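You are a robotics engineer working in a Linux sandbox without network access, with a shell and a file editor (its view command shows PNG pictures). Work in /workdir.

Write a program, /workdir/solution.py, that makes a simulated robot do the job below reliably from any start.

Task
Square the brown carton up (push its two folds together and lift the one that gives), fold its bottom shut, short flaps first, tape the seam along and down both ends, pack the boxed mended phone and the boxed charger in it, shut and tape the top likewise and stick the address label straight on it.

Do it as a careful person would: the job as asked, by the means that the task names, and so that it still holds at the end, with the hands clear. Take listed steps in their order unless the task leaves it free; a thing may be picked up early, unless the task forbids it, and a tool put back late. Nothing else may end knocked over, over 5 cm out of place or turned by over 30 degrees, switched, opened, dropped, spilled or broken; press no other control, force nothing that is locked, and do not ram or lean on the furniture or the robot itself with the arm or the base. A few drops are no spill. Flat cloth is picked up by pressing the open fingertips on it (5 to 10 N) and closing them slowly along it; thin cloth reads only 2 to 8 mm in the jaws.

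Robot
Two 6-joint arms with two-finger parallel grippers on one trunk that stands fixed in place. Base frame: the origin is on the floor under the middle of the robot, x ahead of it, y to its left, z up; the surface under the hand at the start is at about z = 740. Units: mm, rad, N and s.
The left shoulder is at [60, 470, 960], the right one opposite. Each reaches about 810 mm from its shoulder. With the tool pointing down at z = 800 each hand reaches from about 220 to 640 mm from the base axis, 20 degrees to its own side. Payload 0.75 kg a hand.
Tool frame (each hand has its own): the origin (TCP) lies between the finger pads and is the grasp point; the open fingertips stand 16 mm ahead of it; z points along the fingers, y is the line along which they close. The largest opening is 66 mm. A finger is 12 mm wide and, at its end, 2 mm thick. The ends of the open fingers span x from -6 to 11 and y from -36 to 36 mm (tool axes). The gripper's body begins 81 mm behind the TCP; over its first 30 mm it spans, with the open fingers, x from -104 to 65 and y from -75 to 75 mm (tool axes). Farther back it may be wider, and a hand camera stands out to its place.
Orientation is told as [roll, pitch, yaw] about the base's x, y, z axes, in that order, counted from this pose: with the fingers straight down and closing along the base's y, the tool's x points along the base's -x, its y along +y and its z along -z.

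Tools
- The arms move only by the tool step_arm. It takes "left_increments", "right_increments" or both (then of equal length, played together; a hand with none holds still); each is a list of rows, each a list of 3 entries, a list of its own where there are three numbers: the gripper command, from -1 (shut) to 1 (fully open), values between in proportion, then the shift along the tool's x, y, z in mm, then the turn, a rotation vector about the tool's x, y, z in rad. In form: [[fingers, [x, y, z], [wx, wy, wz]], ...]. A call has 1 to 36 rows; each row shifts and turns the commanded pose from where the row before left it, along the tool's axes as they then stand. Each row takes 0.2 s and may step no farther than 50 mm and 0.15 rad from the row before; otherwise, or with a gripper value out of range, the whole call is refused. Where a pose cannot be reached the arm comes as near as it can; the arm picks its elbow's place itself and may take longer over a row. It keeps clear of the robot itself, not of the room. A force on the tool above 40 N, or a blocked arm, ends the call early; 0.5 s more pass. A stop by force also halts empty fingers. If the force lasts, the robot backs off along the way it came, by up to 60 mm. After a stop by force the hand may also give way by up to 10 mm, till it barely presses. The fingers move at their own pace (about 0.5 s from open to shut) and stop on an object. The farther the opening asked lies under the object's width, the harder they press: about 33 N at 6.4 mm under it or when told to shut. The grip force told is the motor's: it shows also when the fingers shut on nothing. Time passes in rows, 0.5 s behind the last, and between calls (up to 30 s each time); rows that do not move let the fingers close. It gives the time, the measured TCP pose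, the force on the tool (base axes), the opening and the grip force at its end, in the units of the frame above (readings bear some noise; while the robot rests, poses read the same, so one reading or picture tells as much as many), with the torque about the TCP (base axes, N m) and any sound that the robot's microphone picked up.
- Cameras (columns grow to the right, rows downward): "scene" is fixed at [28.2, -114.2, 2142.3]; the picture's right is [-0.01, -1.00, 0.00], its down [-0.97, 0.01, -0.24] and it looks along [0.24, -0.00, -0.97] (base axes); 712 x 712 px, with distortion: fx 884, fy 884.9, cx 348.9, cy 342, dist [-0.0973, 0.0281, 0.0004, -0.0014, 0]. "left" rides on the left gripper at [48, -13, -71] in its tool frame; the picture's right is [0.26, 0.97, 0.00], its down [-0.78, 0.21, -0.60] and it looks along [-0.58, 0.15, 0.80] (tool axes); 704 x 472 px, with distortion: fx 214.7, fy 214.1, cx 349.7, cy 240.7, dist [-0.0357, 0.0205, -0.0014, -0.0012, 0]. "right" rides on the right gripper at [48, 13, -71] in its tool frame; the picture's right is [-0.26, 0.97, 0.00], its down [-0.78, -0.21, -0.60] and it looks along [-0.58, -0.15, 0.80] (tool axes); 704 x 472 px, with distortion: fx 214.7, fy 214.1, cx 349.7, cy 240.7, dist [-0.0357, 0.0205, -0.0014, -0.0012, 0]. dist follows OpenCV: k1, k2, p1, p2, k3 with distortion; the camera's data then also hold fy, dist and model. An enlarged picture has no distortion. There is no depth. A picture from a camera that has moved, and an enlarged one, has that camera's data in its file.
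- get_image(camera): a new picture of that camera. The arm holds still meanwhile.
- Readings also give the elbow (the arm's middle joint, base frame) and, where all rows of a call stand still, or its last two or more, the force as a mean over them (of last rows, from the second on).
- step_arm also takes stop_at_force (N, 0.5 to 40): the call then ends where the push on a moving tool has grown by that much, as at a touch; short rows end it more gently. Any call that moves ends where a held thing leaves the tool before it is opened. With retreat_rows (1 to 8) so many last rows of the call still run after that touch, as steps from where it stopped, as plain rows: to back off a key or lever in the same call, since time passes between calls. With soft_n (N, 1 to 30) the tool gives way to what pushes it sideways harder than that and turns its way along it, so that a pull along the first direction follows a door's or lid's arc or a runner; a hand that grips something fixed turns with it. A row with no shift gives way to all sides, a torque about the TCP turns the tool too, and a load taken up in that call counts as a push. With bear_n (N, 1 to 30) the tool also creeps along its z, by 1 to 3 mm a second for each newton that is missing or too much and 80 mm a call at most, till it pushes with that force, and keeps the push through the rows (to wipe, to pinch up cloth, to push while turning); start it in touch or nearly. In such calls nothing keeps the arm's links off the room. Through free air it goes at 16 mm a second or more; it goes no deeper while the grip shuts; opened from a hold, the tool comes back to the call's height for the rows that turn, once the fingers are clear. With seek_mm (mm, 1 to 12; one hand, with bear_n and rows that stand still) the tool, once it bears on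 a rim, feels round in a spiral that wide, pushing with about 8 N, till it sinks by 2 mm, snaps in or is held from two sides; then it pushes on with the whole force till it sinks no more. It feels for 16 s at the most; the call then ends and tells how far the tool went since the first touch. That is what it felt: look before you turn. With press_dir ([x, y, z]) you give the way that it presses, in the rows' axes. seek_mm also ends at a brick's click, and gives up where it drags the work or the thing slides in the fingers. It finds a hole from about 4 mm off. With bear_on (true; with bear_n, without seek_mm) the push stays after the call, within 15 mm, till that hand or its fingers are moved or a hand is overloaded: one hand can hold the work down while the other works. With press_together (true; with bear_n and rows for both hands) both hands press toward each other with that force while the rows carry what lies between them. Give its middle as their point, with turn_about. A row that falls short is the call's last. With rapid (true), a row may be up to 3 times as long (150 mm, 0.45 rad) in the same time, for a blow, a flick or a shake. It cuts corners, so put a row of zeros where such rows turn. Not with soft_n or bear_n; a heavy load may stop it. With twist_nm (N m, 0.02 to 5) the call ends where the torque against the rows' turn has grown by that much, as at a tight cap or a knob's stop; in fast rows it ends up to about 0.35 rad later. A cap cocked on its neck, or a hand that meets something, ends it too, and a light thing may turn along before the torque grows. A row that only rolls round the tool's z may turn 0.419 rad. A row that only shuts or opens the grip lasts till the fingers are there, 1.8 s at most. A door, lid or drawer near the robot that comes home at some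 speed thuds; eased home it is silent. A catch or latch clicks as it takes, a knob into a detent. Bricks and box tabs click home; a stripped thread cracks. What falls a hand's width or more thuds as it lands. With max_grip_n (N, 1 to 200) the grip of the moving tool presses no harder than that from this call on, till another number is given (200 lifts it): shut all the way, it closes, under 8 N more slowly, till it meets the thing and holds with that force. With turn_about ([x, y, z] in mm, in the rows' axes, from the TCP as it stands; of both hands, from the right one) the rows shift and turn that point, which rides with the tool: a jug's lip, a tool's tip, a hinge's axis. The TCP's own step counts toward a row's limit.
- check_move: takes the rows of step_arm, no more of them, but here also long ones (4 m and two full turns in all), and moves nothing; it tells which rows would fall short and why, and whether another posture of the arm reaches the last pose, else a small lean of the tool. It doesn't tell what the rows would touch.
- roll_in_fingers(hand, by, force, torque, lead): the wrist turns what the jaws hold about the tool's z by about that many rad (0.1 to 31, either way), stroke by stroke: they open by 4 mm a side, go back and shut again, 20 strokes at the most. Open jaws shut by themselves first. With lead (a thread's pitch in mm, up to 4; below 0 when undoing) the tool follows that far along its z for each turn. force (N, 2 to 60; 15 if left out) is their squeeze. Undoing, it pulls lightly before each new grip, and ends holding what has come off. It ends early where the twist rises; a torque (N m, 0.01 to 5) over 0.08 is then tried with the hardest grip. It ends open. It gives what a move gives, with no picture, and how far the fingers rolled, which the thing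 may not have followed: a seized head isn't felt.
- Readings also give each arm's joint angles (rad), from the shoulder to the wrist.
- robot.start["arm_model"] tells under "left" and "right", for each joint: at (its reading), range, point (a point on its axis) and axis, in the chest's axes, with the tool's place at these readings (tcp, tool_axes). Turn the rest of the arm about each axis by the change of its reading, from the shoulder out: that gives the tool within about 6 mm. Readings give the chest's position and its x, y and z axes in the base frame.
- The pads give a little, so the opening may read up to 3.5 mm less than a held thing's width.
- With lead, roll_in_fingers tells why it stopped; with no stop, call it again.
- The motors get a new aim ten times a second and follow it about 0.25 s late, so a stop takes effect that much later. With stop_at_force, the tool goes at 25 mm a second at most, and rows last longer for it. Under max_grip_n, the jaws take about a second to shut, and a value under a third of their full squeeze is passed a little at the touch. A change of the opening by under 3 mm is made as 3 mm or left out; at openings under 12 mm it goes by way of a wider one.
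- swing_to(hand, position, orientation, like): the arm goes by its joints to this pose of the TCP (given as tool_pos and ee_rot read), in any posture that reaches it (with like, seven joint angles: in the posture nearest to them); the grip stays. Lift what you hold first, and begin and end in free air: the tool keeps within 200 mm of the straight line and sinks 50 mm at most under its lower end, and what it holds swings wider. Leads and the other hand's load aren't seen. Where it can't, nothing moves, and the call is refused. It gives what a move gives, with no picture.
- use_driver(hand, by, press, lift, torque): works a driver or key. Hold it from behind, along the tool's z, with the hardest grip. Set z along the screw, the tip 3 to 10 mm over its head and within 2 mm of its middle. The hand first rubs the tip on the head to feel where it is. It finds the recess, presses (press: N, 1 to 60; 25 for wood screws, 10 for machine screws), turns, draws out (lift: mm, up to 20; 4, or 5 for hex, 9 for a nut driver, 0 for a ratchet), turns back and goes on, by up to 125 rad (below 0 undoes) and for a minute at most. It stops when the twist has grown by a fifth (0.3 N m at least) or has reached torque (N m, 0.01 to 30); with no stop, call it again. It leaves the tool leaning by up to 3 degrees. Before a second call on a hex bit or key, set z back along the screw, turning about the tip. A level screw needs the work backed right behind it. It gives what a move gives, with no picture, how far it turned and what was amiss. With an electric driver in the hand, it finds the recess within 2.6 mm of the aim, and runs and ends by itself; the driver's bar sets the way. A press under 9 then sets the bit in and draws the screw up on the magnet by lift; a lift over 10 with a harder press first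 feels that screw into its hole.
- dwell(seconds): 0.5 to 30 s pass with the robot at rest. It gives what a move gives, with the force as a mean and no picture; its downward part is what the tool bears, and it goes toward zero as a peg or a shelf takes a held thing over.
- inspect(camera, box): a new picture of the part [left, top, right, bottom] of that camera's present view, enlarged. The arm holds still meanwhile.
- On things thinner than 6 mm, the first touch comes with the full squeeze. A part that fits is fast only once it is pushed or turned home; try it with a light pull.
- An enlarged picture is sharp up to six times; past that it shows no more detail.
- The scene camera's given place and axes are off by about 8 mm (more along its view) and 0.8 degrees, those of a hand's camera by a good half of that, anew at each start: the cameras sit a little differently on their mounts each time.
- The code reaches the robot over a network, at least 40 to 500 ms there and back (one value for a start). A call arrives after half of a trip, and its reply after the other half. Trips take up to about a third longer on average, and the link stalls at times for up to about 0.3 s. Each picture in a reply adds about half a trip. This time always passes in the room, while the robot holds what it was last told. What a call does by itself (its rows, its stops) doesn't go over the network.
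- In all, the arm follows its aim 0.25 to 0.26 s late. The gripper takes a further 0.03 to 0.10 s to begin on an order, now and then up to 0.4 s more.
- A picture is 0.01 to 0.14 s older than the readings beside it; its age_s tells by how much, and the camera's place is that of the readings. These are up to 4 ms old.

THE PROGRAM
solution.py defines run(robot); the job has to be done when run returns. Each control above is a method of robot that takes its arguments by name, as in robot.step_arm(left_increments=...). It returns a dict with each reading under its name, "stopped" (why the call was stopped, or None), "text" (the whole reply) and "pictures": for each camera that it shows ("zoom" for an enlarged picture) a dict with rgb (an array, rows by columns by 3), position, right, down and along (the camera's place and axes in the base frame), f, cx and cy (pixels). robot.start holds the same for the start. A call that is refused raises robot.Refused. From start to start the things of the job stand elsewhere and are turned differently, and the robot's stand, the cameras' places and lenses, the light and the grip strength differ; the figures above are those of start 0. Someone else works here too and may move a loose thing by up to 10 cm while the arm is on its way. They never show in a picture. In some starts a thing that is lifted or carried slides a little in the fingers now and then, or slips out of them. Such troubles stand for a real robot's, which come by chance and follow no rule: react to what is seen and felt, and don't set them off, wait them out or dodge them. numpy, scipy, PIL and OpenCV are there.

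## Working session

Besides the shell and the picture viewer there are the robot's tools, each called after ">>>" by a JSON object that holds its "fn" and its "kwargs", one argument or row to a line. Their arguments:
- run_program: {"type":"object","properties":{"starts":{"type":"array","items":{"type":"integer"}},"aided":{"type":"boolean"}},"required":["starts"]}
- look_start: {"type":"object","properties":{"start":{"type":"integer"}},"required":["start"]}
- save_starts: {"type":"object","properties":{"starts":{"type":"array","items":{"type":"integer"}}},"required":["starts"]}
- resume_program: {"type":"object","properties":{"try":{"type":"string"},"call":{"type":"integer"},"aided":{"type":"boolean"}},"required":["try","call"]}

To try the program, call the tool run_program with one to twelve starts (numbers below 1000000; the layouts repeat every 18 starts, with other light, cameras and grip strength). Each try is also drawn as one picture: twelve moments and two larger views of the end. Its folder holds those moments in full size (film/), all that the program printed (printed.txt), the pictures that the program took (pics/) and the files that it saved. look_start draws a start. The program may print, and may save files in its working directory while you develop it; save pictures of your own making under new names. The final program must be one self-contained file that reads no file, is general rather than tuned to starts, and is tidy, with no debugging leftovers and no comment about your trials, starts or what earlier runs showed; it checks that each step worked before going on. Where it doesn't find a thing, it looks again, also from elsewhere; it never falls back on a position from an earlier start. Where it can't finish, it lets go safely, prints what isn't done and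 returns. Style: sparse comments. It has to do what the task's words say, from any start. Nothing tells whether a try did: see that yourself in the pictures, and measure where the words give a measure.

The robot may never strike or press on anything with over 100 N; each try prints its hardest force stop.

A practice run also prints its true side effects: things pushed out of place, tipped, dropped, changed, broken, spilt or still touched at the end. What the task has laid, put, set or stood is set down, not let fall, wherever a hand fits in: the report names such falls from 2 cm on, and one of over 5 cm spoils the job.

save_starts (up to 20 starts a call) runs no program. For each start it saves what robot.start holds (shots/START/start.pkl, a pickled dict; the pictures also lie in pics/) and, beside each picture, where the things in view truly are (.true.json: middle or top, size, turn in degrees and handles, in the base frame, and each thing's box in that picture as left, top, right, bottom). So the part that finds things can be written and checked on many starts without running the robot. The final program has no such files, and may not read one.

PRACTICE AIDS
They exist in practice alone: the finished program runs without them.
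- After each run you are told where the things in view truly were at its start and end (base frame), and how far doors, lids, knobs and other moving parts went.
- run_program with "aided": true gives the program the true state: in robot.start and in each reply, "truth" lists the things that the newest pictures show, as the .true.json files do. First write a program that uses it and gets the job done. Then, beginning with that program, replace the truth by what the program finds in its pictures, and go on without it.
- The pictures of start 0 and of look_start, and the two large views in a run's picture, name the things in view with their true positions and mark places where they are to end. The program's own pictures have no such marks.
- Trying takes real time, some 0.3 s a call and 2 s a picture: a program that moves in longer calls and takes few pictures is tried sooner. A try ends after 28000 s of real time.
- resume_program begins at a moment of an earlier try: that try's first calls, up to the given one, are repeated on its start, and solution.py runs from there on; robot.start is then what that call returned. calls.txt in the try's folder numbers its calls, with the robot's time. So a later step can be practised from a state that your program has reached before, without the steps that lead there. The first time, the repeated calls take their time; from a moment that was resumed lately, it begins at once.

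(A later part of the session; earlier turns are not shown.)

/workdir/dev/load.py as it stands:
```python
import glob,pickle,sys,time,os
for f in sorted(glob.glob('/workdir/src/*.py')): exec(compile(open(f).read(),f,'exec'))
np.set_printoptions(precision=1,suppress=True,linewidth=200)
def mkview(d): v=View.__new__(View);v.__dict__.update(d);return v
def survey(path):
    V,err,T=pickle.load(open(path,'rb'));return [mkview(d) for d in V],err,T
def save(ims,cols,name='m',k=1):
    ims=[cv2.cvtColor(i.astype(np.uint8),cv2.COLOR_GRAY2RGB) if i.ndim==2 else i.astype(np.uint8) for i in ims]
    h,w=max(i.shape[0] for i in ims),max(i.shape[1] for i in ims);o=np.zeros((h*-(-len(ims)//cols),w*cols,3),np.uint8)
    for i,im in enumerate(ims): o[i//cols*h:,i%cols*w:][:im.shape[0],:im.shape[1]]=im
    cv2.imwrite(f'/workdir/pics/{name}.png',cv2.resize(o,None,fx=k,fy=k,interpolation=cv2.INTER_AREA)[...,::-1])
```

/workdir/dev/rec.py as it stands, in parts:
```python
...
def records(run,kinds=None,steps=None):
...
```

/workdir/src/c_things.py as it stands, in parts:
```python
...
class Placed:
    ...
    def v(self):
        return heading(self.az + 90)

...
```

```bash
cd /workdir && cat dev/harness.py dev/rec.py dev/layouts.py b.sh dev/sub.py
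```

```text
# ---- practice harness
import pickle,base64,time,traceback
LOG=open('log.txt','w') if not globals().get('OFFLINE') else open('/tmp/log.txt','w')
T={};NOW={};SHOTS=[];N=[0]
def log(*a): print(N[0],*a,file=LOG,flush=True)
def fm(v): return '['+' '.join(f'{x:.0f}' for x in np.ravel(v))+']'
def fc(c):
    if isinstance(c,Lying): return f'L({c.x:.0f},{c.y:.0f},{c.az:.0f}) th{c.angle:.1f}'
    if isinstance(c,Standing): return f'S({c.x:.0f},{c.y:.0f},{c.az:.0f}) z{c.level:.0f} s{fm(c.shorts)} l{fm(c.longs)} k{c.skew:.1f}'
    return str(c)
def absorb(r):
    if r.get('truth'):
        NOW.clear()
        for t in r['truth']: NOW[t['name'].replace('brown carton ','')]=t
        T.update(NOW)
_call=Rig.call
def call(self,name,**k):
    try: r=_call(self,name,**k)
    except Failed as e: N[0]+=REFUSED_COUNTS;log(name,'REFUSED',e);raise
    N[0]+=1;absorb(r)
    if name in('step_arm','dwell'):
        sides=[s for s in SIDES if s+'_increments' in k or name=='dwell'];self.pending=(name,sides,len(k.get(sides[0]+'_increments',[])),r.get('heard'),r['stopped'],r.get('clock'))
        if r['stopped'] or name=='dwell' or 'max_grip_n' in k: flush(self)
    elif r.get('stopped') or r.get('heard'): log(name,r.get('stopped'),r.get('heard'))
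    return r
REFUSED_COUNTS=1
def flush(rig):
    p=rig.__dict__.pop('pending',None)
    if p: log(p[0][:4],p[2],f't{p[5]:.0f}',' '.join(f'{s[0]}{fm(a.p)} e{fm(a.lag())} F{fm(a.force)} Ty{a.torque[1]:.2f} g{a.gap:.1f}' for s in p[1] for a in [rig.arm[s]]),p[3] or '',p[4] or '')
_play=Rig.play
def play(self,paths,**o):
    for side in paths:
        if self.arm[side].command is None: self.swing(side,self.arm[side].q)
    size=4 if any(self.arm[s].weight>3 for s in paths) else 36
    self.rows(*next(iter(paths.items())))
    for i in range(0,min(map(len,paths.values())),size): _play(self,{s:p[i:i+size] for s,p in paths.items()},**o);flush(self)
Rig.call,Rig.play=call,play
_view=Eyes.view
def view(self,picture,camera):
    v=_view(self,picture,camera);v.n=N[0];SHOTS.append(v);return v
Eyes.view=view
def true_carton(guess):
    t=T['brown carton'];P=lambda k:vec(*NOW[k]['pivot'])
    th=next((a+b*NOW[k]['now'] for k,a,b in(('left wall',0,1),('right wall',0,1),('back wall',180,-1)) if k in NOW),None)
    if th is None: th=T['left wall']['now']
    if t['tilt']<20 and t['centre'][2]<760: return Lying(*t['centre'][:2],t['yaw'],th)
    if abs(t['tilt']-90)>12: raise Failed(f'carton tumbled {t}')
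    c=vec(*t['centre']);e='bottom' if c[2]>830 else 'top';w=heading(t['yaw']);n=across(w);n=n*np.sign(n@(vec(*T['inside']['top'])-c))
    cs,sn=cos_sin(th);m=c+n*76.8*sn+w*75*cs;az=guess.az+wrap(t['yaw']-guess.az,180);u,v=heading(az),heading(az+90)
    longs,shorts=list(getattr(guess,'longs',(0,0))),list(getattr(guess,'shorts',(0,0)))
    for k,d,axis,out in(('front',-n,v,longs),('back',n,v,longs),('left',-w,u,shorts),('right',w,u,shorts)):
        if f'{k} {e} flap' in NOW: out[int(d@axis>0)]=NOW[f'{k} {e} flap']['now']
    return Standing(*m[:2],az,RIM_ON_FLAPS if e=='bottom' else RIM_UPRIGHT,tuple(shorts),tuple(longs),(90-th)*np.sign((w@u)*(n@v)))
NAMES={'charger':'boxed charger','phone':'boxed mended phone'}
def true_item(name):
    t=T[NAMES[name]];half=ITEMS[name]/2
    if t['tilt']>45: half=half[[0,2,1]]
    return Box(vec(*t['centre']),turn(Z,t['yaw']),half)
def true_gun():
    t=T['red tape gun'];Q=turn(Z,t['yaw']);return Frame(vec(*t['centre'])-Q@GUN_MIDDLE,Q)
def true_label():
    t=T['address label'];return Frame(vec(*t['centre']),turn(Z,wrap(t['yaw']+90,180)))
LEAF={0:(647,-265,-84),1:(662,-332,-97),2:(640,-92,-89),3:(777,-137,-90),4:(673,-162,-90),5:(605,-293,-91),11:(697,-210,-90),12:(660,-280,-89),13:(580,-105,-90),15:(712,-155,-93)}
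class Free:
    def __init__(s,front,caddy): s.front,s.caddy=front,caddy
    def __call__(s,p): return p[:,0].min()>s.front-5 and gaps_to([s.caddy],p*vec(1,1,0,1)+vec(0,0,760,0))[0]>5
class TrueSight:
    def __init__(s,rig): s.rig,s.eyes=rig,Eyes(rig);absorb(rig.robot.start)
    def shots(s,centre,half,*hands):
        seen={};s.eyes.zoom(centre,half);seen.update(NOW)
        for h in hands: s.eyes.picture(h);seen.update(NOW)
        NOW.update(seen)
    def survey(s):
        s.eyes.calibrate();s.eyes.picture('scene');gun=true_gun();g=gun.p+gun.R@GUN_MIDDLE;label=true_label();t=T['leaflet']
        x,y,_=vec(*t['centre'])-heading(t['yaw']+90)*96;R=turn(Z,t['yaw']+90)@turn(Y,36);c=T['brown carton']
        return Layout(Lying(*c['centre'][:2],c['yaw'],2),{k:true_item(k) for k in ITEMS},gun,label,
            dict(feeder=feeder_box(label),leaflet=Box(vec(x,y,TABLE)+R[:,2]*164+R[:,0]*20,R,vec(24,212,166))),g[0]-190,Free(g[0]-190,flat_box(g[0]-3,g[1]+911,0,270,225,790)))
    def carton(s,guess): s.shots(guess.hull().centre,260);return true_carton(guess)
    def still_there(s,c): s.shots(c.hull().centre,260,*SIDES);t=true_carton(c);return t.off(c)<8
    def item(s,name,guess): s.shots(guess.centre,170);return true_item(name)
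    def item_still_there(s,name,b): s.shots(b.centre,170,'left');return norm(true_item(name).centre-b.centre)<6
    def held_item(s,name,held,half):
        a=s.rig.arm['left'];s.eyes.picture('left');t=T[NAMES[name]];p=a.R.T@(vec(*t['centre'])-a.p);log('held',name,fm(p-held.p),t['yaw'],t['tilt'])
        return Frame(p,held.R) if norm(p-held.p)>6 else held
    def inside(s,name,c):
        s.shots(c.at(0),170);t=T[NAMES[name]];d=vec(*t['centre'])-c.at(0);print('  ',name,'at',fm([d@c.u,d@c.v,t['centre'][2]]),t['yaw'],t['tilt']);return abs(d@c.u)<110 and abs(d@c.v)<75
    def gun(s,c): s.shots(c,230);return true_gun()
    def gun_still_there(s,gun): s.shots(gun.p+gun.R@GUN_MIDDLE,230,'right');return norm(true_gun().p-gun.p)<6
    def held_gun(s,held):
        a=s.rig.arm['right'];s.eyes.picture('right');t=T['red tape gun'];c,h=(a.R.T@(vec(*p)-a.p) for p in(t['centre'],t['handles'][0]));d=DOWN@(c-h)
        G=DOWN@turn(Y,-np.degrees(np.arctan2(d[2],d[0])))@turn(Z,np.degrees(np.arctan2(d[1],np.hypot(d[0],d[2])))-10.3)
        log('gun in hand',fm(c-G@GUN_MIDDLE-SQUARE_HOLD.p),fm(np.degrees(rotvec(DOWN@G))));return Frame(c-G@GUN_MIDDLE,G)
    def taped(s,c): s.shots(c.at(0),170);return min(c.longs)>85
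    def label(s,box): s.shots(box.centre,150);return true_label()
    def label_still_there(s,l): s.shots(l.p,150,'left');return norm(true_label().p-l.p)<6
    def held_label(s,pose): s.shots(pose.p,170,'left')
    def labelled(s,c):
        s.shots(c.at(0),170);t=T['address label'];d=vec(*t['centre'])-c.at(0);print('   label',fm([d@c.u,d@c.v,d[2]]),'skew',round(wrap(t['yaw']+90-c.az,180),1),t['tilt'],t['foot_top_z']);return True
def plain(x):
    if hasattr(x,'_fields'): return (type(x).__name__,[plain(k) for k in x],'nt')
    if isinstance(x,dict): return {k:plain(v) for k,v in x.items()}
    if isinstance(x,(tuple,list)): return type(x)(plain(k) for k in x)
    if type(x).__name__ in('Job','Rig','Arm','Planner','Eyes','View','Free','Sight','TrueSight','Recorded'): return (type(x).__name__,id(x),'ref')
    return x
def freeze(root,skip=('robot','rgb','swept','cache')):
    objs={}
    def walk(x):
        if isinstance(x,dict): [walk(v) for v in x.values()]
        elif isinstance(x,(tuple,list)): [walk(v) for v in x]
        elif isinstance(plain(x),tuple) and id(x) not in objs:
            d={k:v for k,v in x.__dict__.items() if k not in skip};objs[id(x)]=plain(d);walk(d)
    walk(root);return plain(root),objs
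def thaw(frozen):
    root,objs=frozen;made={}
    def up(x):
        if isinstance(x,tuple) and len(x)==3 and isinstance(x[2],str) and x[2]=='nt': return globals()[x[0]](*[up(k) for k in x[1]])
        if isinstance(x,tuple) and len(x)==3 and isinstance(x[2],str) and x[2]=='ref':
            if x[1] not in made: c=globals()[x[0]];made[x[1]]=o=c.__new__(c);o.__dict__.update(up(objs[x[1]]))
            return made[x[1]]
        if isinstance(x,dict): return {k:up(v) for k,v in x.items()}
        if isinstance(x,(tuple,list)): return type(x)(up(k) for k in x)
        return x
    return up(root)
RECORD=[]
class Recorded:
    def __init__(s,inner): s.inner=inner
    def __getattr__(s,k):
        if k=='inner' or k.startswith('__'): raise AttributeError(k)
        f=getattr(s.inner,k)
        if not callable(f): return f
        def g(*a):
            SHOTS.clear();r=None;t0=time.process_time()
            try: r=f(*a);return r
            finally:
                log('SEE',k,fc(r) if k=='carton' else r if isinstance(r,(bool,np.bool_)) else '',f'{time.process_time()-t0:.1f}s')
                RECORD.append(freeze(dict(kind=k,args=a,result=r,views=list(SHOTS),arm=s.inner.rig.arm,truth=dict(NOW),step=STEP[0])))
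        return g
STEP=[0]
def run(robot):
    global Sight
    if TRUTH: Sight=TrueSight
    first=0
    if RESUME:
        import zlib
        first,N[0],known,st=pickle.loads(zlib.decompress(base64.b64decode(RESUME)));job=thaw(st);T.update(known);job.rig.robot=robot;job.rig.boxes=job.planner.boxes;job.planner.swept=[]
        job.sight=job.sight.inner
        if type(job.sight) is not Sight: s=Sight.__new__(Sight);s.__dict__.update(job.sight.__dict__);job.sight=s
    else: job=Job(robot)
    job.sight=Recorded(job.sight);steps=job.steps();t0=time.process_time();line=[]
    try:
        for k in range(first,min(len(steps),UNTIL)):
            STEP[0]=k
            if k: pickle.dump((k,N[0],T,freeze(job)),open(f'mark_{k}.pkl','wb'))
            log('==== STEP',k,steps[k][0])
            def step():
                try: steps[k][1]()
                except Failed as e: log('FAILED',e,'<'.join(f'{f.name}:{f.lineno}' for f in traceback.extract_tb(e.__traceback__)[::-1]));print(f'  @{N[0]} step {k}',end=' ');raise
            job.attempt(step);log('DONE',fc(job.carton))
            if k in SHOW: print(k,fc(job.carton))
        else:
            if UNTIL<len(steps): pickle.dump((UNTIL,N[0],T,freeze(job)),open(f'mark_{UNTIL}.pkl','wb'))
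    except Failed: print('NOT DONE from',k,steps[k][0])
    finally: pickle.dump(RECORD,open('record.pkl','wb'));print('calls',N[0],'cpu',round(time.process_time()-t0))
exec(open('/workdir/dev/load.py').read())
OFFLINE=True;_k=(Rig.call,Rig.play,Eyes.view,run)
exec(open('/workdir/dev/harness.py').read())
Rig.call,Rig.play,Eyes.view,run=_k
def records(run,kinds=None,steps=None):
    d=glob.glob(f'/workdir/runs/{run}')[0];out=[]
    import json
    files=[(int(os.path.basename(f).split('_')[0]),f[:-4]+'png',json.load(open(f))) for f in glob.glob(d+'/pics/*.json') if 'true' not in f];files.sort(key=lambda k:k[0]);last=[0]
    def find(v):
        c=[(n,f) for n,f,j in files if n>last[0] and norm(vec(*j['position'])-v.told[0])<.06 and abs(j['f']-v.f[0])<.06 and abs(j['cx']-.5-v.middle[0])<.06 and abs(j['cy']-.5-v.middle[1])<.06]
        last[0]=c[0][0];return c[0][1]
    for i,f in enumerate(pickle.load(open(d+'/record.pkl','rb'))):
        r=thaw(f);r['i']=i;r['run']=os.path.basename(d)
        for v in r['views']: v.path=find(v)
        if kinds and f[0]['kind'] not in kinds or steps is not None and f[0]['step'] not in steps: continue
        for v in r['views']: v.rgb=cv2.imread(v.path)[...,::-1].copy()
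        out.append(r)
    return out
RUNS=['064_start1','064_start7']+[f'065_start{k}' for k in (0,2,4,5,6,8,10)]
def draw(pic,shape,k=1,col=(0,255,255),im=None,length=12):
    if im is None: im=cv2.resize(pic.view.rgb,None,fx=k,fy=k,interpolation=cv2.INTER_CUBIC)
    i,t=pic.pieces(shape,length)
    for p in pic.view.project(on_lines(segments(shape),i,t[:,2:7:4])): cv2.line(im,*[tuple(((q+.5)*k*16-8).astype(int)) for q in p],col,1,cv2.LINE_AA,4)
    return im
def model(c):
    if isinstance(c,Lying): return lying_shape,list(c),(6,6,2,4)
    return (lambda *x:standing_shape(c.level,*x)),[c.x,c.y,c.az,c.skew,*c.shorts,*c.longs],(6,6,2,2,6,6,6,6)
exec(open('/workdir/dev/load.py').read())
import json
def truth0(s):
    T={}
    for f in sorted(glob.glob(f'/workdir/shots/{s}/pics/*.true.json')):
        t=json.load(open(f))
        for x in (t if isinstance(t,list) else t.get('things',t)): T[x['name']]=x
    return T
LEAF={0:(647,-265,-84),1:(662,-332,-97),2:(640,-92,-89),3:(777,-137,-90),4:(673,-162,-90),5:(605,-293,-91),11:(697,-210,-90),12:(660,-280,-89),13:(580,-105,-90),15:(712,-155,-93)}
def leaflet_box(x,y,az):
    R=turn(Z,az)@turn(Y,36);return Box(vec(x,y,TABLE)+R[:,2]*164+R[:,0]*20,R,vec(24,212,166))
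def layout(s):
    T=truth0(s);g=vec(*T['red tape gun']['centre']) if 'red tape gun' in T else vec(*T['grey caddy']['centre'])+vec(3,-911,5)
    c=T.get('brown carton',{'centre':[478,-113,742],'yaw':-112});Q=turn(Z,10)
    if 'leaflet' in T: t=T['leaflet'];x,y,_=vec(*t['centre'])-heading(t['yaw']+90)*96;lf=(x,y,t['yaw'])
    else: lf=LEAF[s]
    t=T['address label'];label=Frame(vec(*t['centre']),turn(Z,t['yaw']+90))
    items={k:Box(vec(*T[n]['centre']),turn(Z,T[n]['yaw']),ITEMS[k]/2) for k,n in (('charger','boxed charger'),('phone','boxed mended phone'))}
    caddy=flat_box(g[0]-3,g[1]+911,0,270,225,790);front=g[0]-190
    return Layout(Lying(*c['centre'][:2],c['yaw'],2),items,Frame(g-Q@GUN_MIDDLE,Q),label,dict(feeder=feeder_box(label),leaflet=leaflet_box(lf[0],lf[1],lf[2]+90)),front,
        lambda pts:pts[:,0].min()>front-5 and gaps_to([caddy],pts*vec(1,1,0,1)+vec(0,0,760,0))[0]>5)
class R0: arm={s:Arm(s) for s in SIDES}
for a in R0.arm.values(): a.aim=Pose(ZERO,DOWN,1.0)
if __name__=='__main__':
  for s in map(int,sys.argv[1:]) if sys.argv[1:] else range(18):
    L=layout(s);P=Planner(R0,L);t=time.time();S,items=P.arrange();P.boxes.update(items)
    o=f'{s:2d} g{(L.gun.p+L.gun.R@GUN_MIDDLE)[:2].astype(int)} '+' '.join(f'{k.x:.0f},{k.y:.0f},{k.az:.0f}' for k in S)+' |'+' '.join(f'{st(*[S[n] for n in nd]):.0f}' for st,*nd in P.stages())
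    for k in items:
        if items[k] is not L.items[k]: o+=f' {k[0]}{items[k].centre[:2].astype(int)}{azimuth(items[k].R[:,0]):.0f}'
    print(o,f'{time.time()-t:.0f}s')
#!/bin/bash
# ./b.sh [-r RUN STEP] [python assignments]   builds the practice program
cd /workdir; R="RESUME=None"
if [ "$1" = -r ]; then
  f=$(find runs/$2* -name "mark_$3.pkl" | head -1)
  R=$(python3 -c "
import base64,pickle,sys,zlib
b=open('$f','rb').read();print('RESUME=%r'%base64.b64encode(zlib.compress(b)));print('$f call',pickle.loads(b)[1],file=sys.stderr)")
  shift 3
fi
(cat src/*.py dev/harness.py; echo "$R"; echo "TRUTH=True;UNTIL=99;SHOW=(2,5,7,10,14,16)"; for a in "$@"; do echo "$a"; done) > solution.py; python3 -m py_compile solution.py; date
import glob
def sub(a,b,all=False):
    hits=[f for f in glob.glob('/workdir/src/*.py')+['/workdir/dev/harness.py'] if a in open(f).read()]
    assert len(hits)==1 or all and hits,(hits,a)
    for f in hits:
        s=open(f).read();assert all or s.count(a)==1,(s.count(a),a);open(f,'w').write(s.replace(a,b))
```

```bash
cd /workdir && sed -n 105,200p src/g_job.py; cat dev/load.py; cat shots/0/pics/000_scene.true.json | head -c 3000; ls runs | tail -30; ls runs/065_start0 runs/065_start0/pics | head -40; du -sh runs; df -h . | tail -1
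```

```text
        rig.go('left', moved(self.left.aim, Z * 30), step=10)
        self.check_grip(name)

    def hold(self, name, held):
        self.held_item = name, held
        self.left.load = box_balls(held, self.rig.boxes[name].half)

    def check_grip(self, name):
        if self.left.gap < 20:
            self.dropped('left')
            raise Failed(f'the {name} slipped out')

    def set_down(self, place):
        rig, (name, held) = self.rig, self.held_item
        item = rig.boxes.pop(name)
        try:
            way_round = self.planner.grasp(name, place, rig.hull, [(k, self.grasp[1], 0) for k in (0, 180)])[0][0]
            axes = turn(Z, azimuth(place.R[:, 0]) + way_round)
            centre = vec(*place.centre[:2], TABLE + item.half[2])
            rig.enter('left', [held_pose(centre + Z * height, axes, held) for height in (35, 0)])
            self.check_grip(name)
            held = self.sight.held_item(name, held, item.half)
            rig.go('left', held_pose(centre + Z * 15, axes, held), held_pose(centre, axes, held), step=8)
            item = Box(centre, axes, item.half)
        finally:
            rig.boxes[name] = item
        rig.fingers('left', 1.0)
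        self.dropped('left')
        rig.go('left', moved(self.left.aim, Z * 70))

    def clear_away(self):
        """Sets aside the items that lie where the work is done."""
        for name in ('phone', 'charger'):
            item, place = self.find(name), self.places[name]
            if norm(item.centre - place.centre) < 15:
                continue
            if any(gaps_to([self.rig.boxes[other]], outline(place, 10))[0] < 15 for other in ITEMS if other != name):
                place = self.places[name] = self.planner.parking(name, item, self.spots.pack)
            if place is not item:
                self.pick(name)
                self.set_down(place)
                if norm(self.find(name).centre - place.centre) > 15:
                    raise Failed(f'the {name} is not where it was put')

    def pack(self, name, along, fall, tilt):
        rig = self.rig
        carton = self.look().facing(-90)
        if name in rig.boxes:
            self.pick(name)
            if self.grasp[1] > 12:
                self.set_down(self.places[name])
                raise Failed(f'the {name} had to be fetched nearer first')
            half, held = rig.boxes[name].half, self.held_item[1]

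            def pose(along, height, tilt=0, grip=None):
                axes = turn(carton.v, -tilt) @ turn(Z, carton.az + 90)
                return held_pose(vec(*carton.at(along)[:2], FLOOR + half[2] + height), axes, held, grip)

            rig.enter('left', [pose(-18, 190), pose(along, fall, tilt)])
            self.check_grip(name)
            held = self.sight.held_item(name, held, half)
            self.hold(name, held)
            rig.go('left', pose(-18, 185), pose(-18, 120), step=12)
            self.check_grip(name)
            held = self.sight.held_item(name, held, half)
            rig.go('left', pose(-18, 112), pose(-18, fall + 12), pose(along, fall, tilt), step=10)
            rig.fingers('left', 0.85)
            self.dropped('left')
            del rig.boxes[name]
            rig.go('left', pose(along, fall + 25, tilt), pose(-18, 150), pose(-18, 185), step=12)
        if not self.sight.inside(name, self.look()):
            raise Failed(f'the {name} is not in the carton')

    # ----------------------------------------------------------- the carton

    def make_room(self):
        self.clear_away()
        goal = self.spots.flat
        for _ in range(3):
            flat = self.look()
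            if flat.off(goal) < 12:
                return
            grasp = self.planner.drag_grasp(flat, goal)[0]
            way = [drag_poses(flat.towards(goal, t), grasp, 0, 7) for t in np.linspace(0, 1, 4)]
            self.rig.enter_both([drag_poses(flat, grasp, 50)] + way)
            self.confirm(flat)
            self.rig.both(drag_poses(flat, grasp, 8), way[0], step=15)
            self.rig.both(*way, step=10)
            self.rig.both(drag_poses(goal, grasp), drag_poses(goal, grasp, 50), step=15)
            self.note(goal)
        if self.look().off(goal) > 25:
            raise Failed('the flat carton would not slide')

    def feel_heights(self, poses):
        """Rests both hands on known levels, and puts the arms' heights right by them."""
        rig = self.rig
import glob,pickle,sys,time,os
for f in sorted(glob.glob('/workdir/src/*.py')): exec(compile(open(f).read(),f,'exec'))
np.set_printoptions(precision=1,suppress=True,linewidth=200)
def mkview(d): v=View.__new__(View);v.__dict__.update(d);return v
def survey(path):
    V,err,T=pickle.load(open(path,'rb'));return [mkview(d) for d in V],err,T
def save(ims,cols,name='m',k=1):
    ims=[cv2.cvtColor(i.astype(np.uint8),cv2.COLOR_GRAY2RGB) if i.ndim==2 else i.astype(np.uint8) for i in ims]
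    h,w=max(i.shape[0] for i in ims),max(i.shape[1] for i in ims);o=np.zeros((h*-(-len(ims)//cols),w*cols,3),np.uint8)
    for i,im in enumerate(ims): o[i//cols*h:,i%cols*w:][:im.shape[0],:im.shape[1]]=im
    cv2.imwrite(f'/workdir/pics/{name}.png',cv2.resize(o,None,fx=k,fy=k,interpolation=cv2.INTER_AREA)[...,::-1])
{"time_s": 0.0, "things": [{"name": "brown carton", "centre": [395.0, -110.0, 742.0], "size": [220.0, 101.0, 4.0], "yaw": -108.0, "tilt": 0, "foot_top_z": [740.0, 743.0]}, {"name": "boxed mended phone", "centre": [271.0, 123.0, 765.0], "size": [140.0, 45.0, 50.0], "yaw": -80.0, "tilt": 0, "foot_top_z": [740.0, 790.0], "box": [154, 380, 250, 430]}, {"name": "brown carton inside", "top": [352.0, -96.0, 818.0], "size": [208.0, 138.0], "yaw": -108.0}, {"name": "boxed charger", "centre": [446.0, 204.0, 755.0], "size": [85.0, 50.0, 30.0], "yaw": -162.0, "tilt": 0, "foot_top_z": [740.0, 770.0], "box": [155, 272, 181, 322]}, {"name": "address label", "centre": [582.0, 137.0, 815.0], "size": [76.0, 114.0, 0.0], "yaw": -88.0, "tilt": 0, "foot_top_z": [814.0, 816.0], "box": [170, 176, 218, 245]}, {"name": "brown carton front bottom flap", "centre": [310.0, -82.0, 742.0], "handles": [[293.0, -39.0, 742.0]], "moves": "turns", "axis": [0.31, 0.95, 0.0], "pivot": [347.0, -94.0, 742.0], "now": 0.0, "shut_open": [90.0, 0.0], "box": [262, 365, 389, 423]}, {"name": "brown carton left bottom flap", "centre": [325.0, -50.0, 748.0], "handles": [[289.0, -64.0, 749.0]], "moves": "turns", "axis": [-0.31, -0.95, 0.03], "pivot": [361.0, -62.0, 748.0], "now": 0.0, "shut_open": [90.0, 0.0], "box": [263, 338, 362, 406]}, {"name": "brown carton back bottom flap", "centre": [264.0, -225.0, 751.0], "handles": [[224.0, -250.0, 751.0]], "moves": "turns", "axis": [-0.31, -0.95, 0.0], "pivot": [300.0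, -237.0, 751.0], "now": 0.0, "shut_open": [90.0, 0.0], "box": [351, 365, 493, 450]}, {"name": "brown carton left wall", "centre": [406.0, -77.0, 748.0], "moves": "turns", "axis": [-0.95, 0.31, 0.0], "pivot": [382.0, -148.0, 749.0], "now": 2.0, "shut_open": [90.0, 0.0], "box": [275, 284, 372, 363]}, {"name": "brown carton back wall", "centre": [348.0, -253.0, 751.0], "moves": "turns", "axis": [-0.95, 0.31, 0.0], "pivot": [314.0, -357.0, 749.0], "now": 178.0, "shut_open": [90.0, 0.0], "box": [362, 334, 511, 406]}, {"name": "brown carton left top flap", "centre": [486.0, -103.0, 748.0], "handles": [[515.0, -112.0, 748.0]], "moves": "turns", "axis": [0.31, 0.95, -0.03], "pivot": [450.0, -91.0, 748.0], "now": 0.0, "shut_open": [90.0, 0.0], "box": [295, 244, 359, 297]}, {"name": "brown carton front top flap", "centre": [479.0, -138.0, 742.0], "handles": [[507.0, -147.0, 742.0]], "moves": "turns", "axis": [-0.31, -0.95, 0.0], "pivot": [443.0, -126.0, 742.0], "now": 0.0, "shut_open": [90.0, 0.0], "box": [310, 242, 395, 269]}, {"name": "brown carton back top flap", "centre": [433.0, -280.0, 751.0], "handles": [[461.0, -290.0, 751.0]], "moves": "turns", "axis": [0.31, 0.95, 0.0], "pivot": [396.0, -268.0, 751.0], "now": 0.0, "shut_open": [90.0, 0.0], "box": [394, 265, 520, 345]}, {"name": "label feeder", "centre": [608.0, 138.0, 777.0], "size": [120.0, 118.0, 75.0], "yaw": -88.0, "tilt": 0, "foot_top_z": [740.0, 815.0], "box": [157, 160, 236, 242]}, {"name": "grey caddy", "centre": [391.0, 440.0, 060_start17
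061_start0
061_start1
061_start2
061_start3
061_start4
061_start5
062_start1
062_start7
063_start1
063_start7
064_start1
064_start7
065_start0
065_start10
065_start2
065_start3
065_start4
065_start5
065_start6
065_start8
066_start5
067_start8
068_start8
069_start8
070_start5
071_start5
072_start5
073_start5
074_start5
runs/065_start0:
calls.txt
film
film.png
log.txt
mark_1.pkl
mark_10.pkl
mark_11.pkl
mark_12.pkl
mark_13.pkl
mark_14.pkl
mark_15.pkl
mark_16.pkl
mark_17.pkl
mark_2.pkl
mark_3.pkl
mark_4.pkl
mark_5.pkl
mark_6.pkl
mark_7.pkl
mark_8.pkl
mark_9.pkl
pics
printed.txt
record.pkl
solution.py

runs/065_start0/pics:
000_left.json
000_left.png
000_right.json
000_right.png
000_scene.json
000_scene.png
002_zoom.json
002_zoom.png
003_zoom.json
003_zoom.png
006_left.json
006_left.png
1.8G	runs
/dev/vda        252G  3.3G   78G   5% /
```

```bash
cd /workdir/dev && cat > t1.py <<'E'
from rec import *
r=records('065_start0',['survey'])[0]
print([ (v.camera,v.rgb.shape) for v in r['views']])
save([cv2.resize(v.rgb,(470,int(470*v.rgb.shape[0]/v.rgb.shape[1])))[:315] if v.camera!='scene' else cv2.resize(v.rgb,(315,315)) for v in r['views']],4)
E
python3 t1.py
```

```text
[('scene', (712, 712, 3)), ('scene', (712, 712, 3)), ('left', (472, 704, 3)), ('right', (472, 704, 3)), ('left', (472, 704, 3)), ('right', (472, 704, 3)), ('left', (472, 704, 3)), ('right', (472, 704, 3)), ('left', (472, 704, 3)), ('right', (472, 704, 3)), ('left', (472, 704, 3)), ('right', (472, 704, 3)), ('left', (472, 704, 3)), ('right', (472, 704, 3)), ('left', (472, 704, 3)), ('right', (472, 704, 3)), ('left', (472, 704, 3)), ('right', (472, 704, 3)), ('scene', (712, 712, 3))]
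```

View /workdir/pics/m.png

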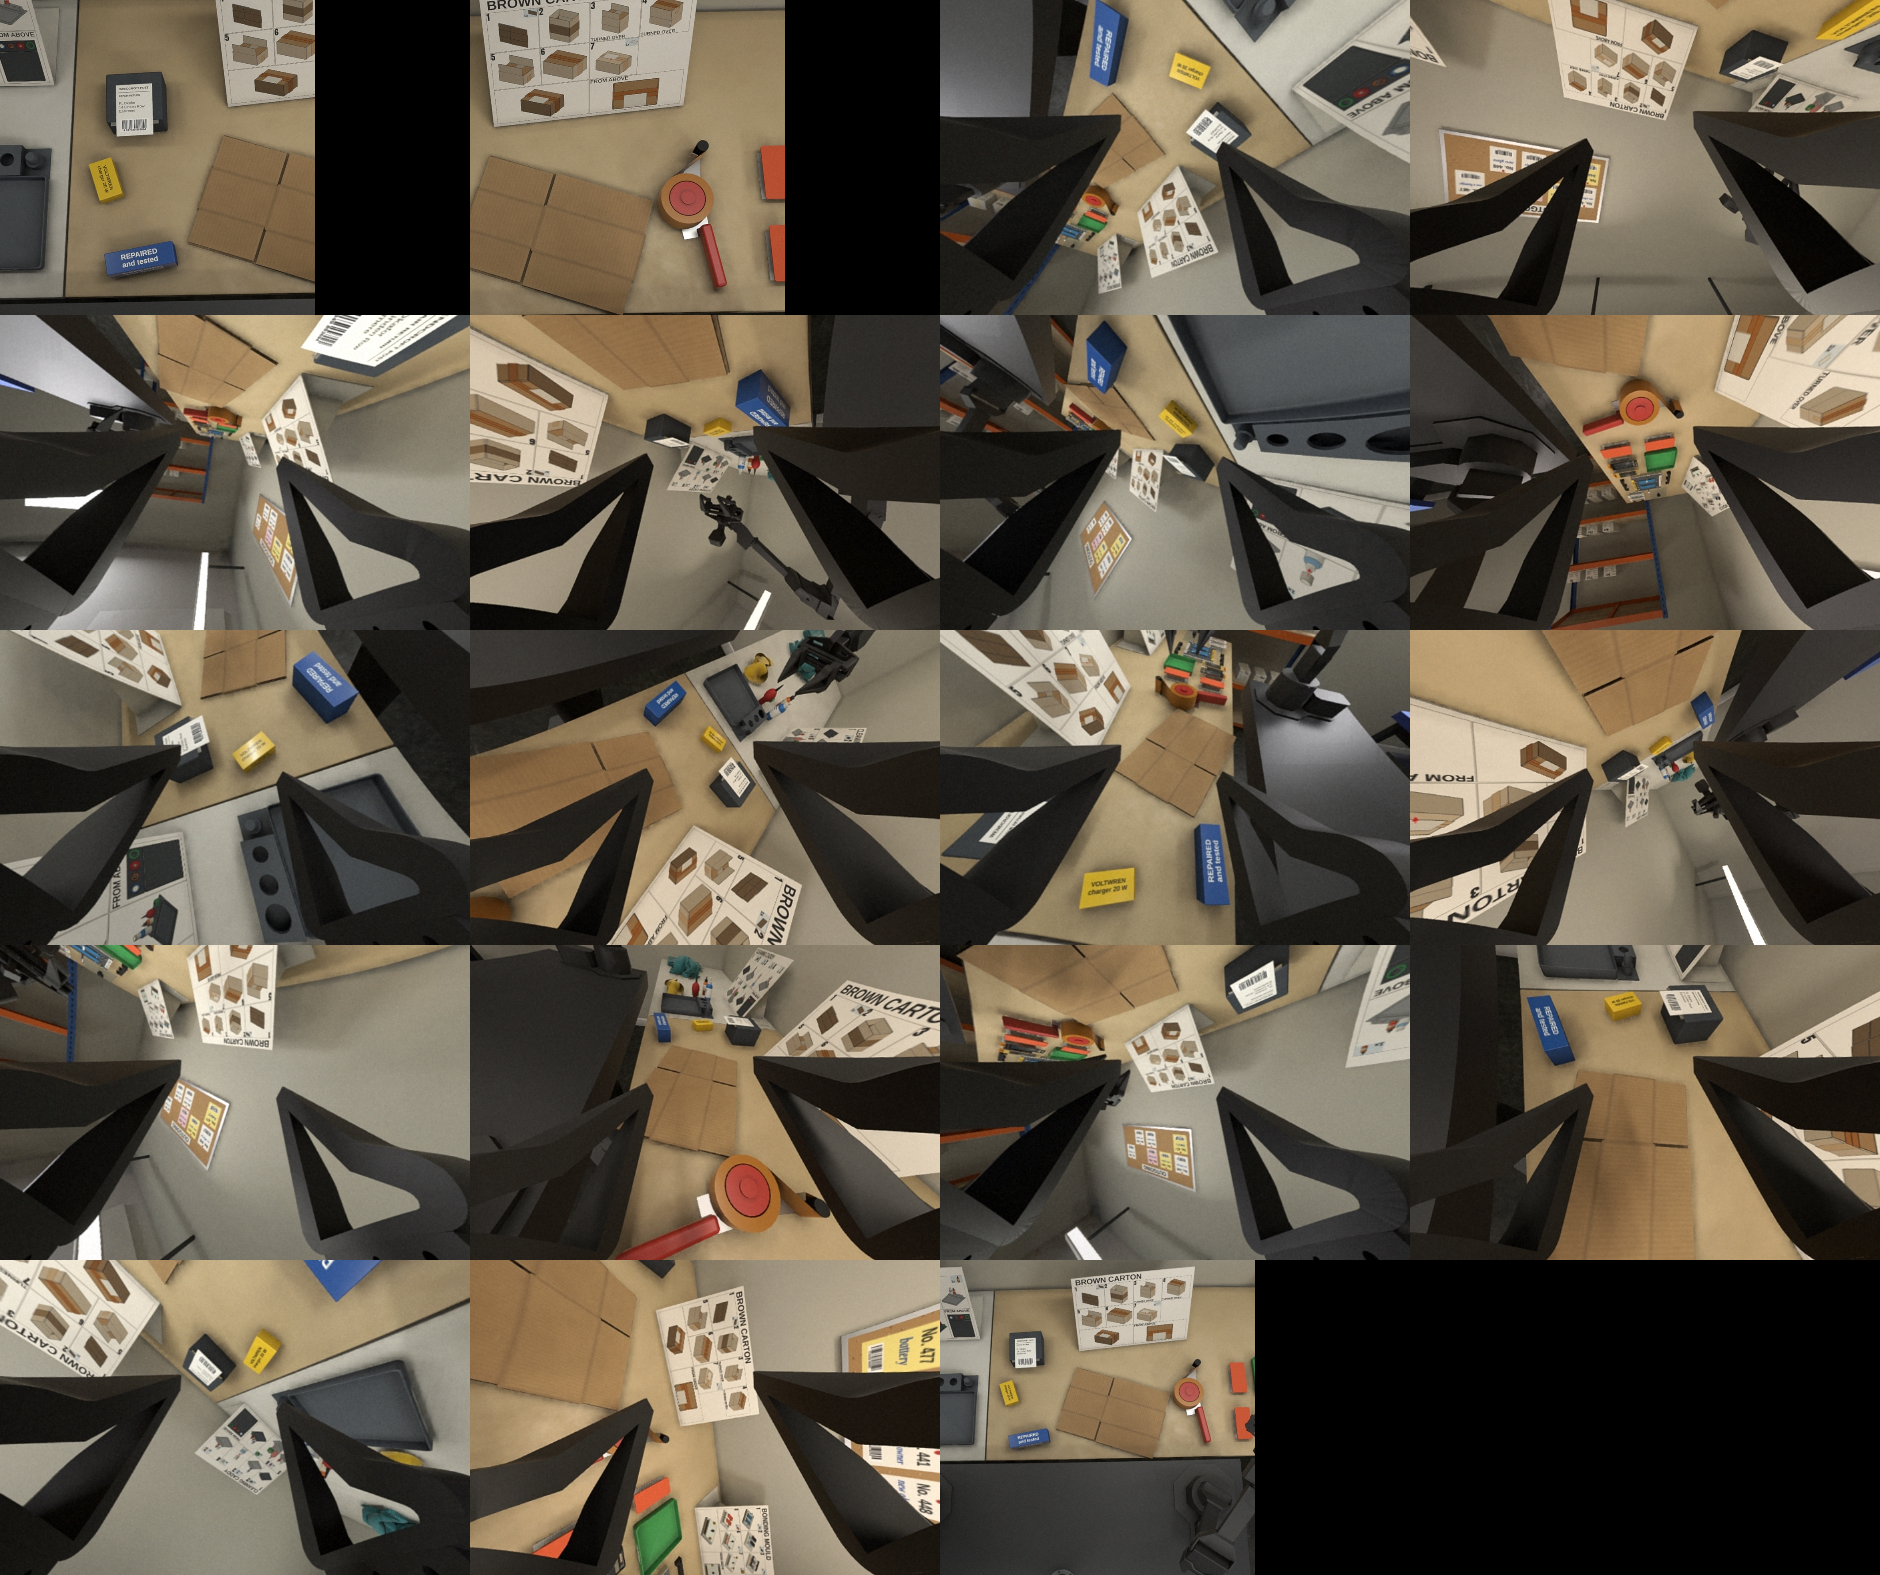

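```bash
cd /workdir && ls runs | tr '\n' ' '; cat dev/survey.py; ls runs/060_start17 runs/060_start17/pics | head -70 | tr '\n' ' '
```

```text
002_start3 003_start3 004_start3 004_start9 005_start0 006_start10 006_start8 007_start10 007_start8 008_start10 008_start15 008_start17 009_start17 010_start17 011_start17 012_start17 013_start17 014_start17 015_start17 016_start17 017_start17 018_start17 019_start17 020_start17 021_start17 022_start17 023_start17 024_start17 025_start17 026_start17 027_start17 028_start17 029_start17 030_start17 031_start17 032_start17 033_start17 034_start17 035_start17 036_start17 037_start17 038_start17 039_start17 040_start17 041_start17 042_start17 043_start17 044_start17 045_start17 046_start17 047_start17 048_start17 049_start17 050_start17 051_start17 052_start17 053_start17 054_start17 055_start17 056_start17 057_start17 058_start17 059_start17 060_start17 061_start0 061_start1 061_start2 061_start3 061_start4 061_start5 062_start1 062_start7 063_start1 063_start7 064_start1 064_start7 065_start0 065_start10 065_start2 065_start3 065_start4 065_start5 065_start6 065_start8 066_start5 067_start8 068_start8 069_start8 070_start5 071_start5 072_start5 073_start5 074_start5 
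import pickle,time
def run(robot):
    T={}
    class R2(Rig):
        def read(s,r):
            for t in r.get('truth',[]): T[t['name']]=t
            return Rig.read(s,r)
    rig=R2(robot);eyes=Eyes(rig);t0=time.process_time()
    global calibrate
    c0=calibrate
    def c1(v):
        x,n=c0(v);print('support',n,'cpu',round(time.process_time()-t0));return x,n
    calibrate=c1
    views=eyes.calibrate();views.append(eyes.picture('scene'))
    for k,h in (('brown carton',250),('red tape gun',200),('address label',110),('boxed mended phone',110),('boxed charger',110)):
        if k in T: views.append(eyes.zoom(vec(*T[k]['centre'])-Y*75*(k=='brown carton'),h))
        else: print('missing',k)
    pickle.dump(([v.__dict__ for v in views],eyes.errors,T),open('survey.pkl','wb'))
runs/060_start17: calls.txt film film.png mark_cut.pkl mark_end.pkl mark_more.pkl mark_near.pkl mark_peek.pkl pics printed.txt solution.py  runs/060_start17/pics: 496_scene.json 496_scene.png 497_scene.json 497_scene.png 498_right.json 498_right.png 517_right.json 517_right.png 535_zoom.json 535_zoom.png 540_zoom.json 540_zoom.png 
```

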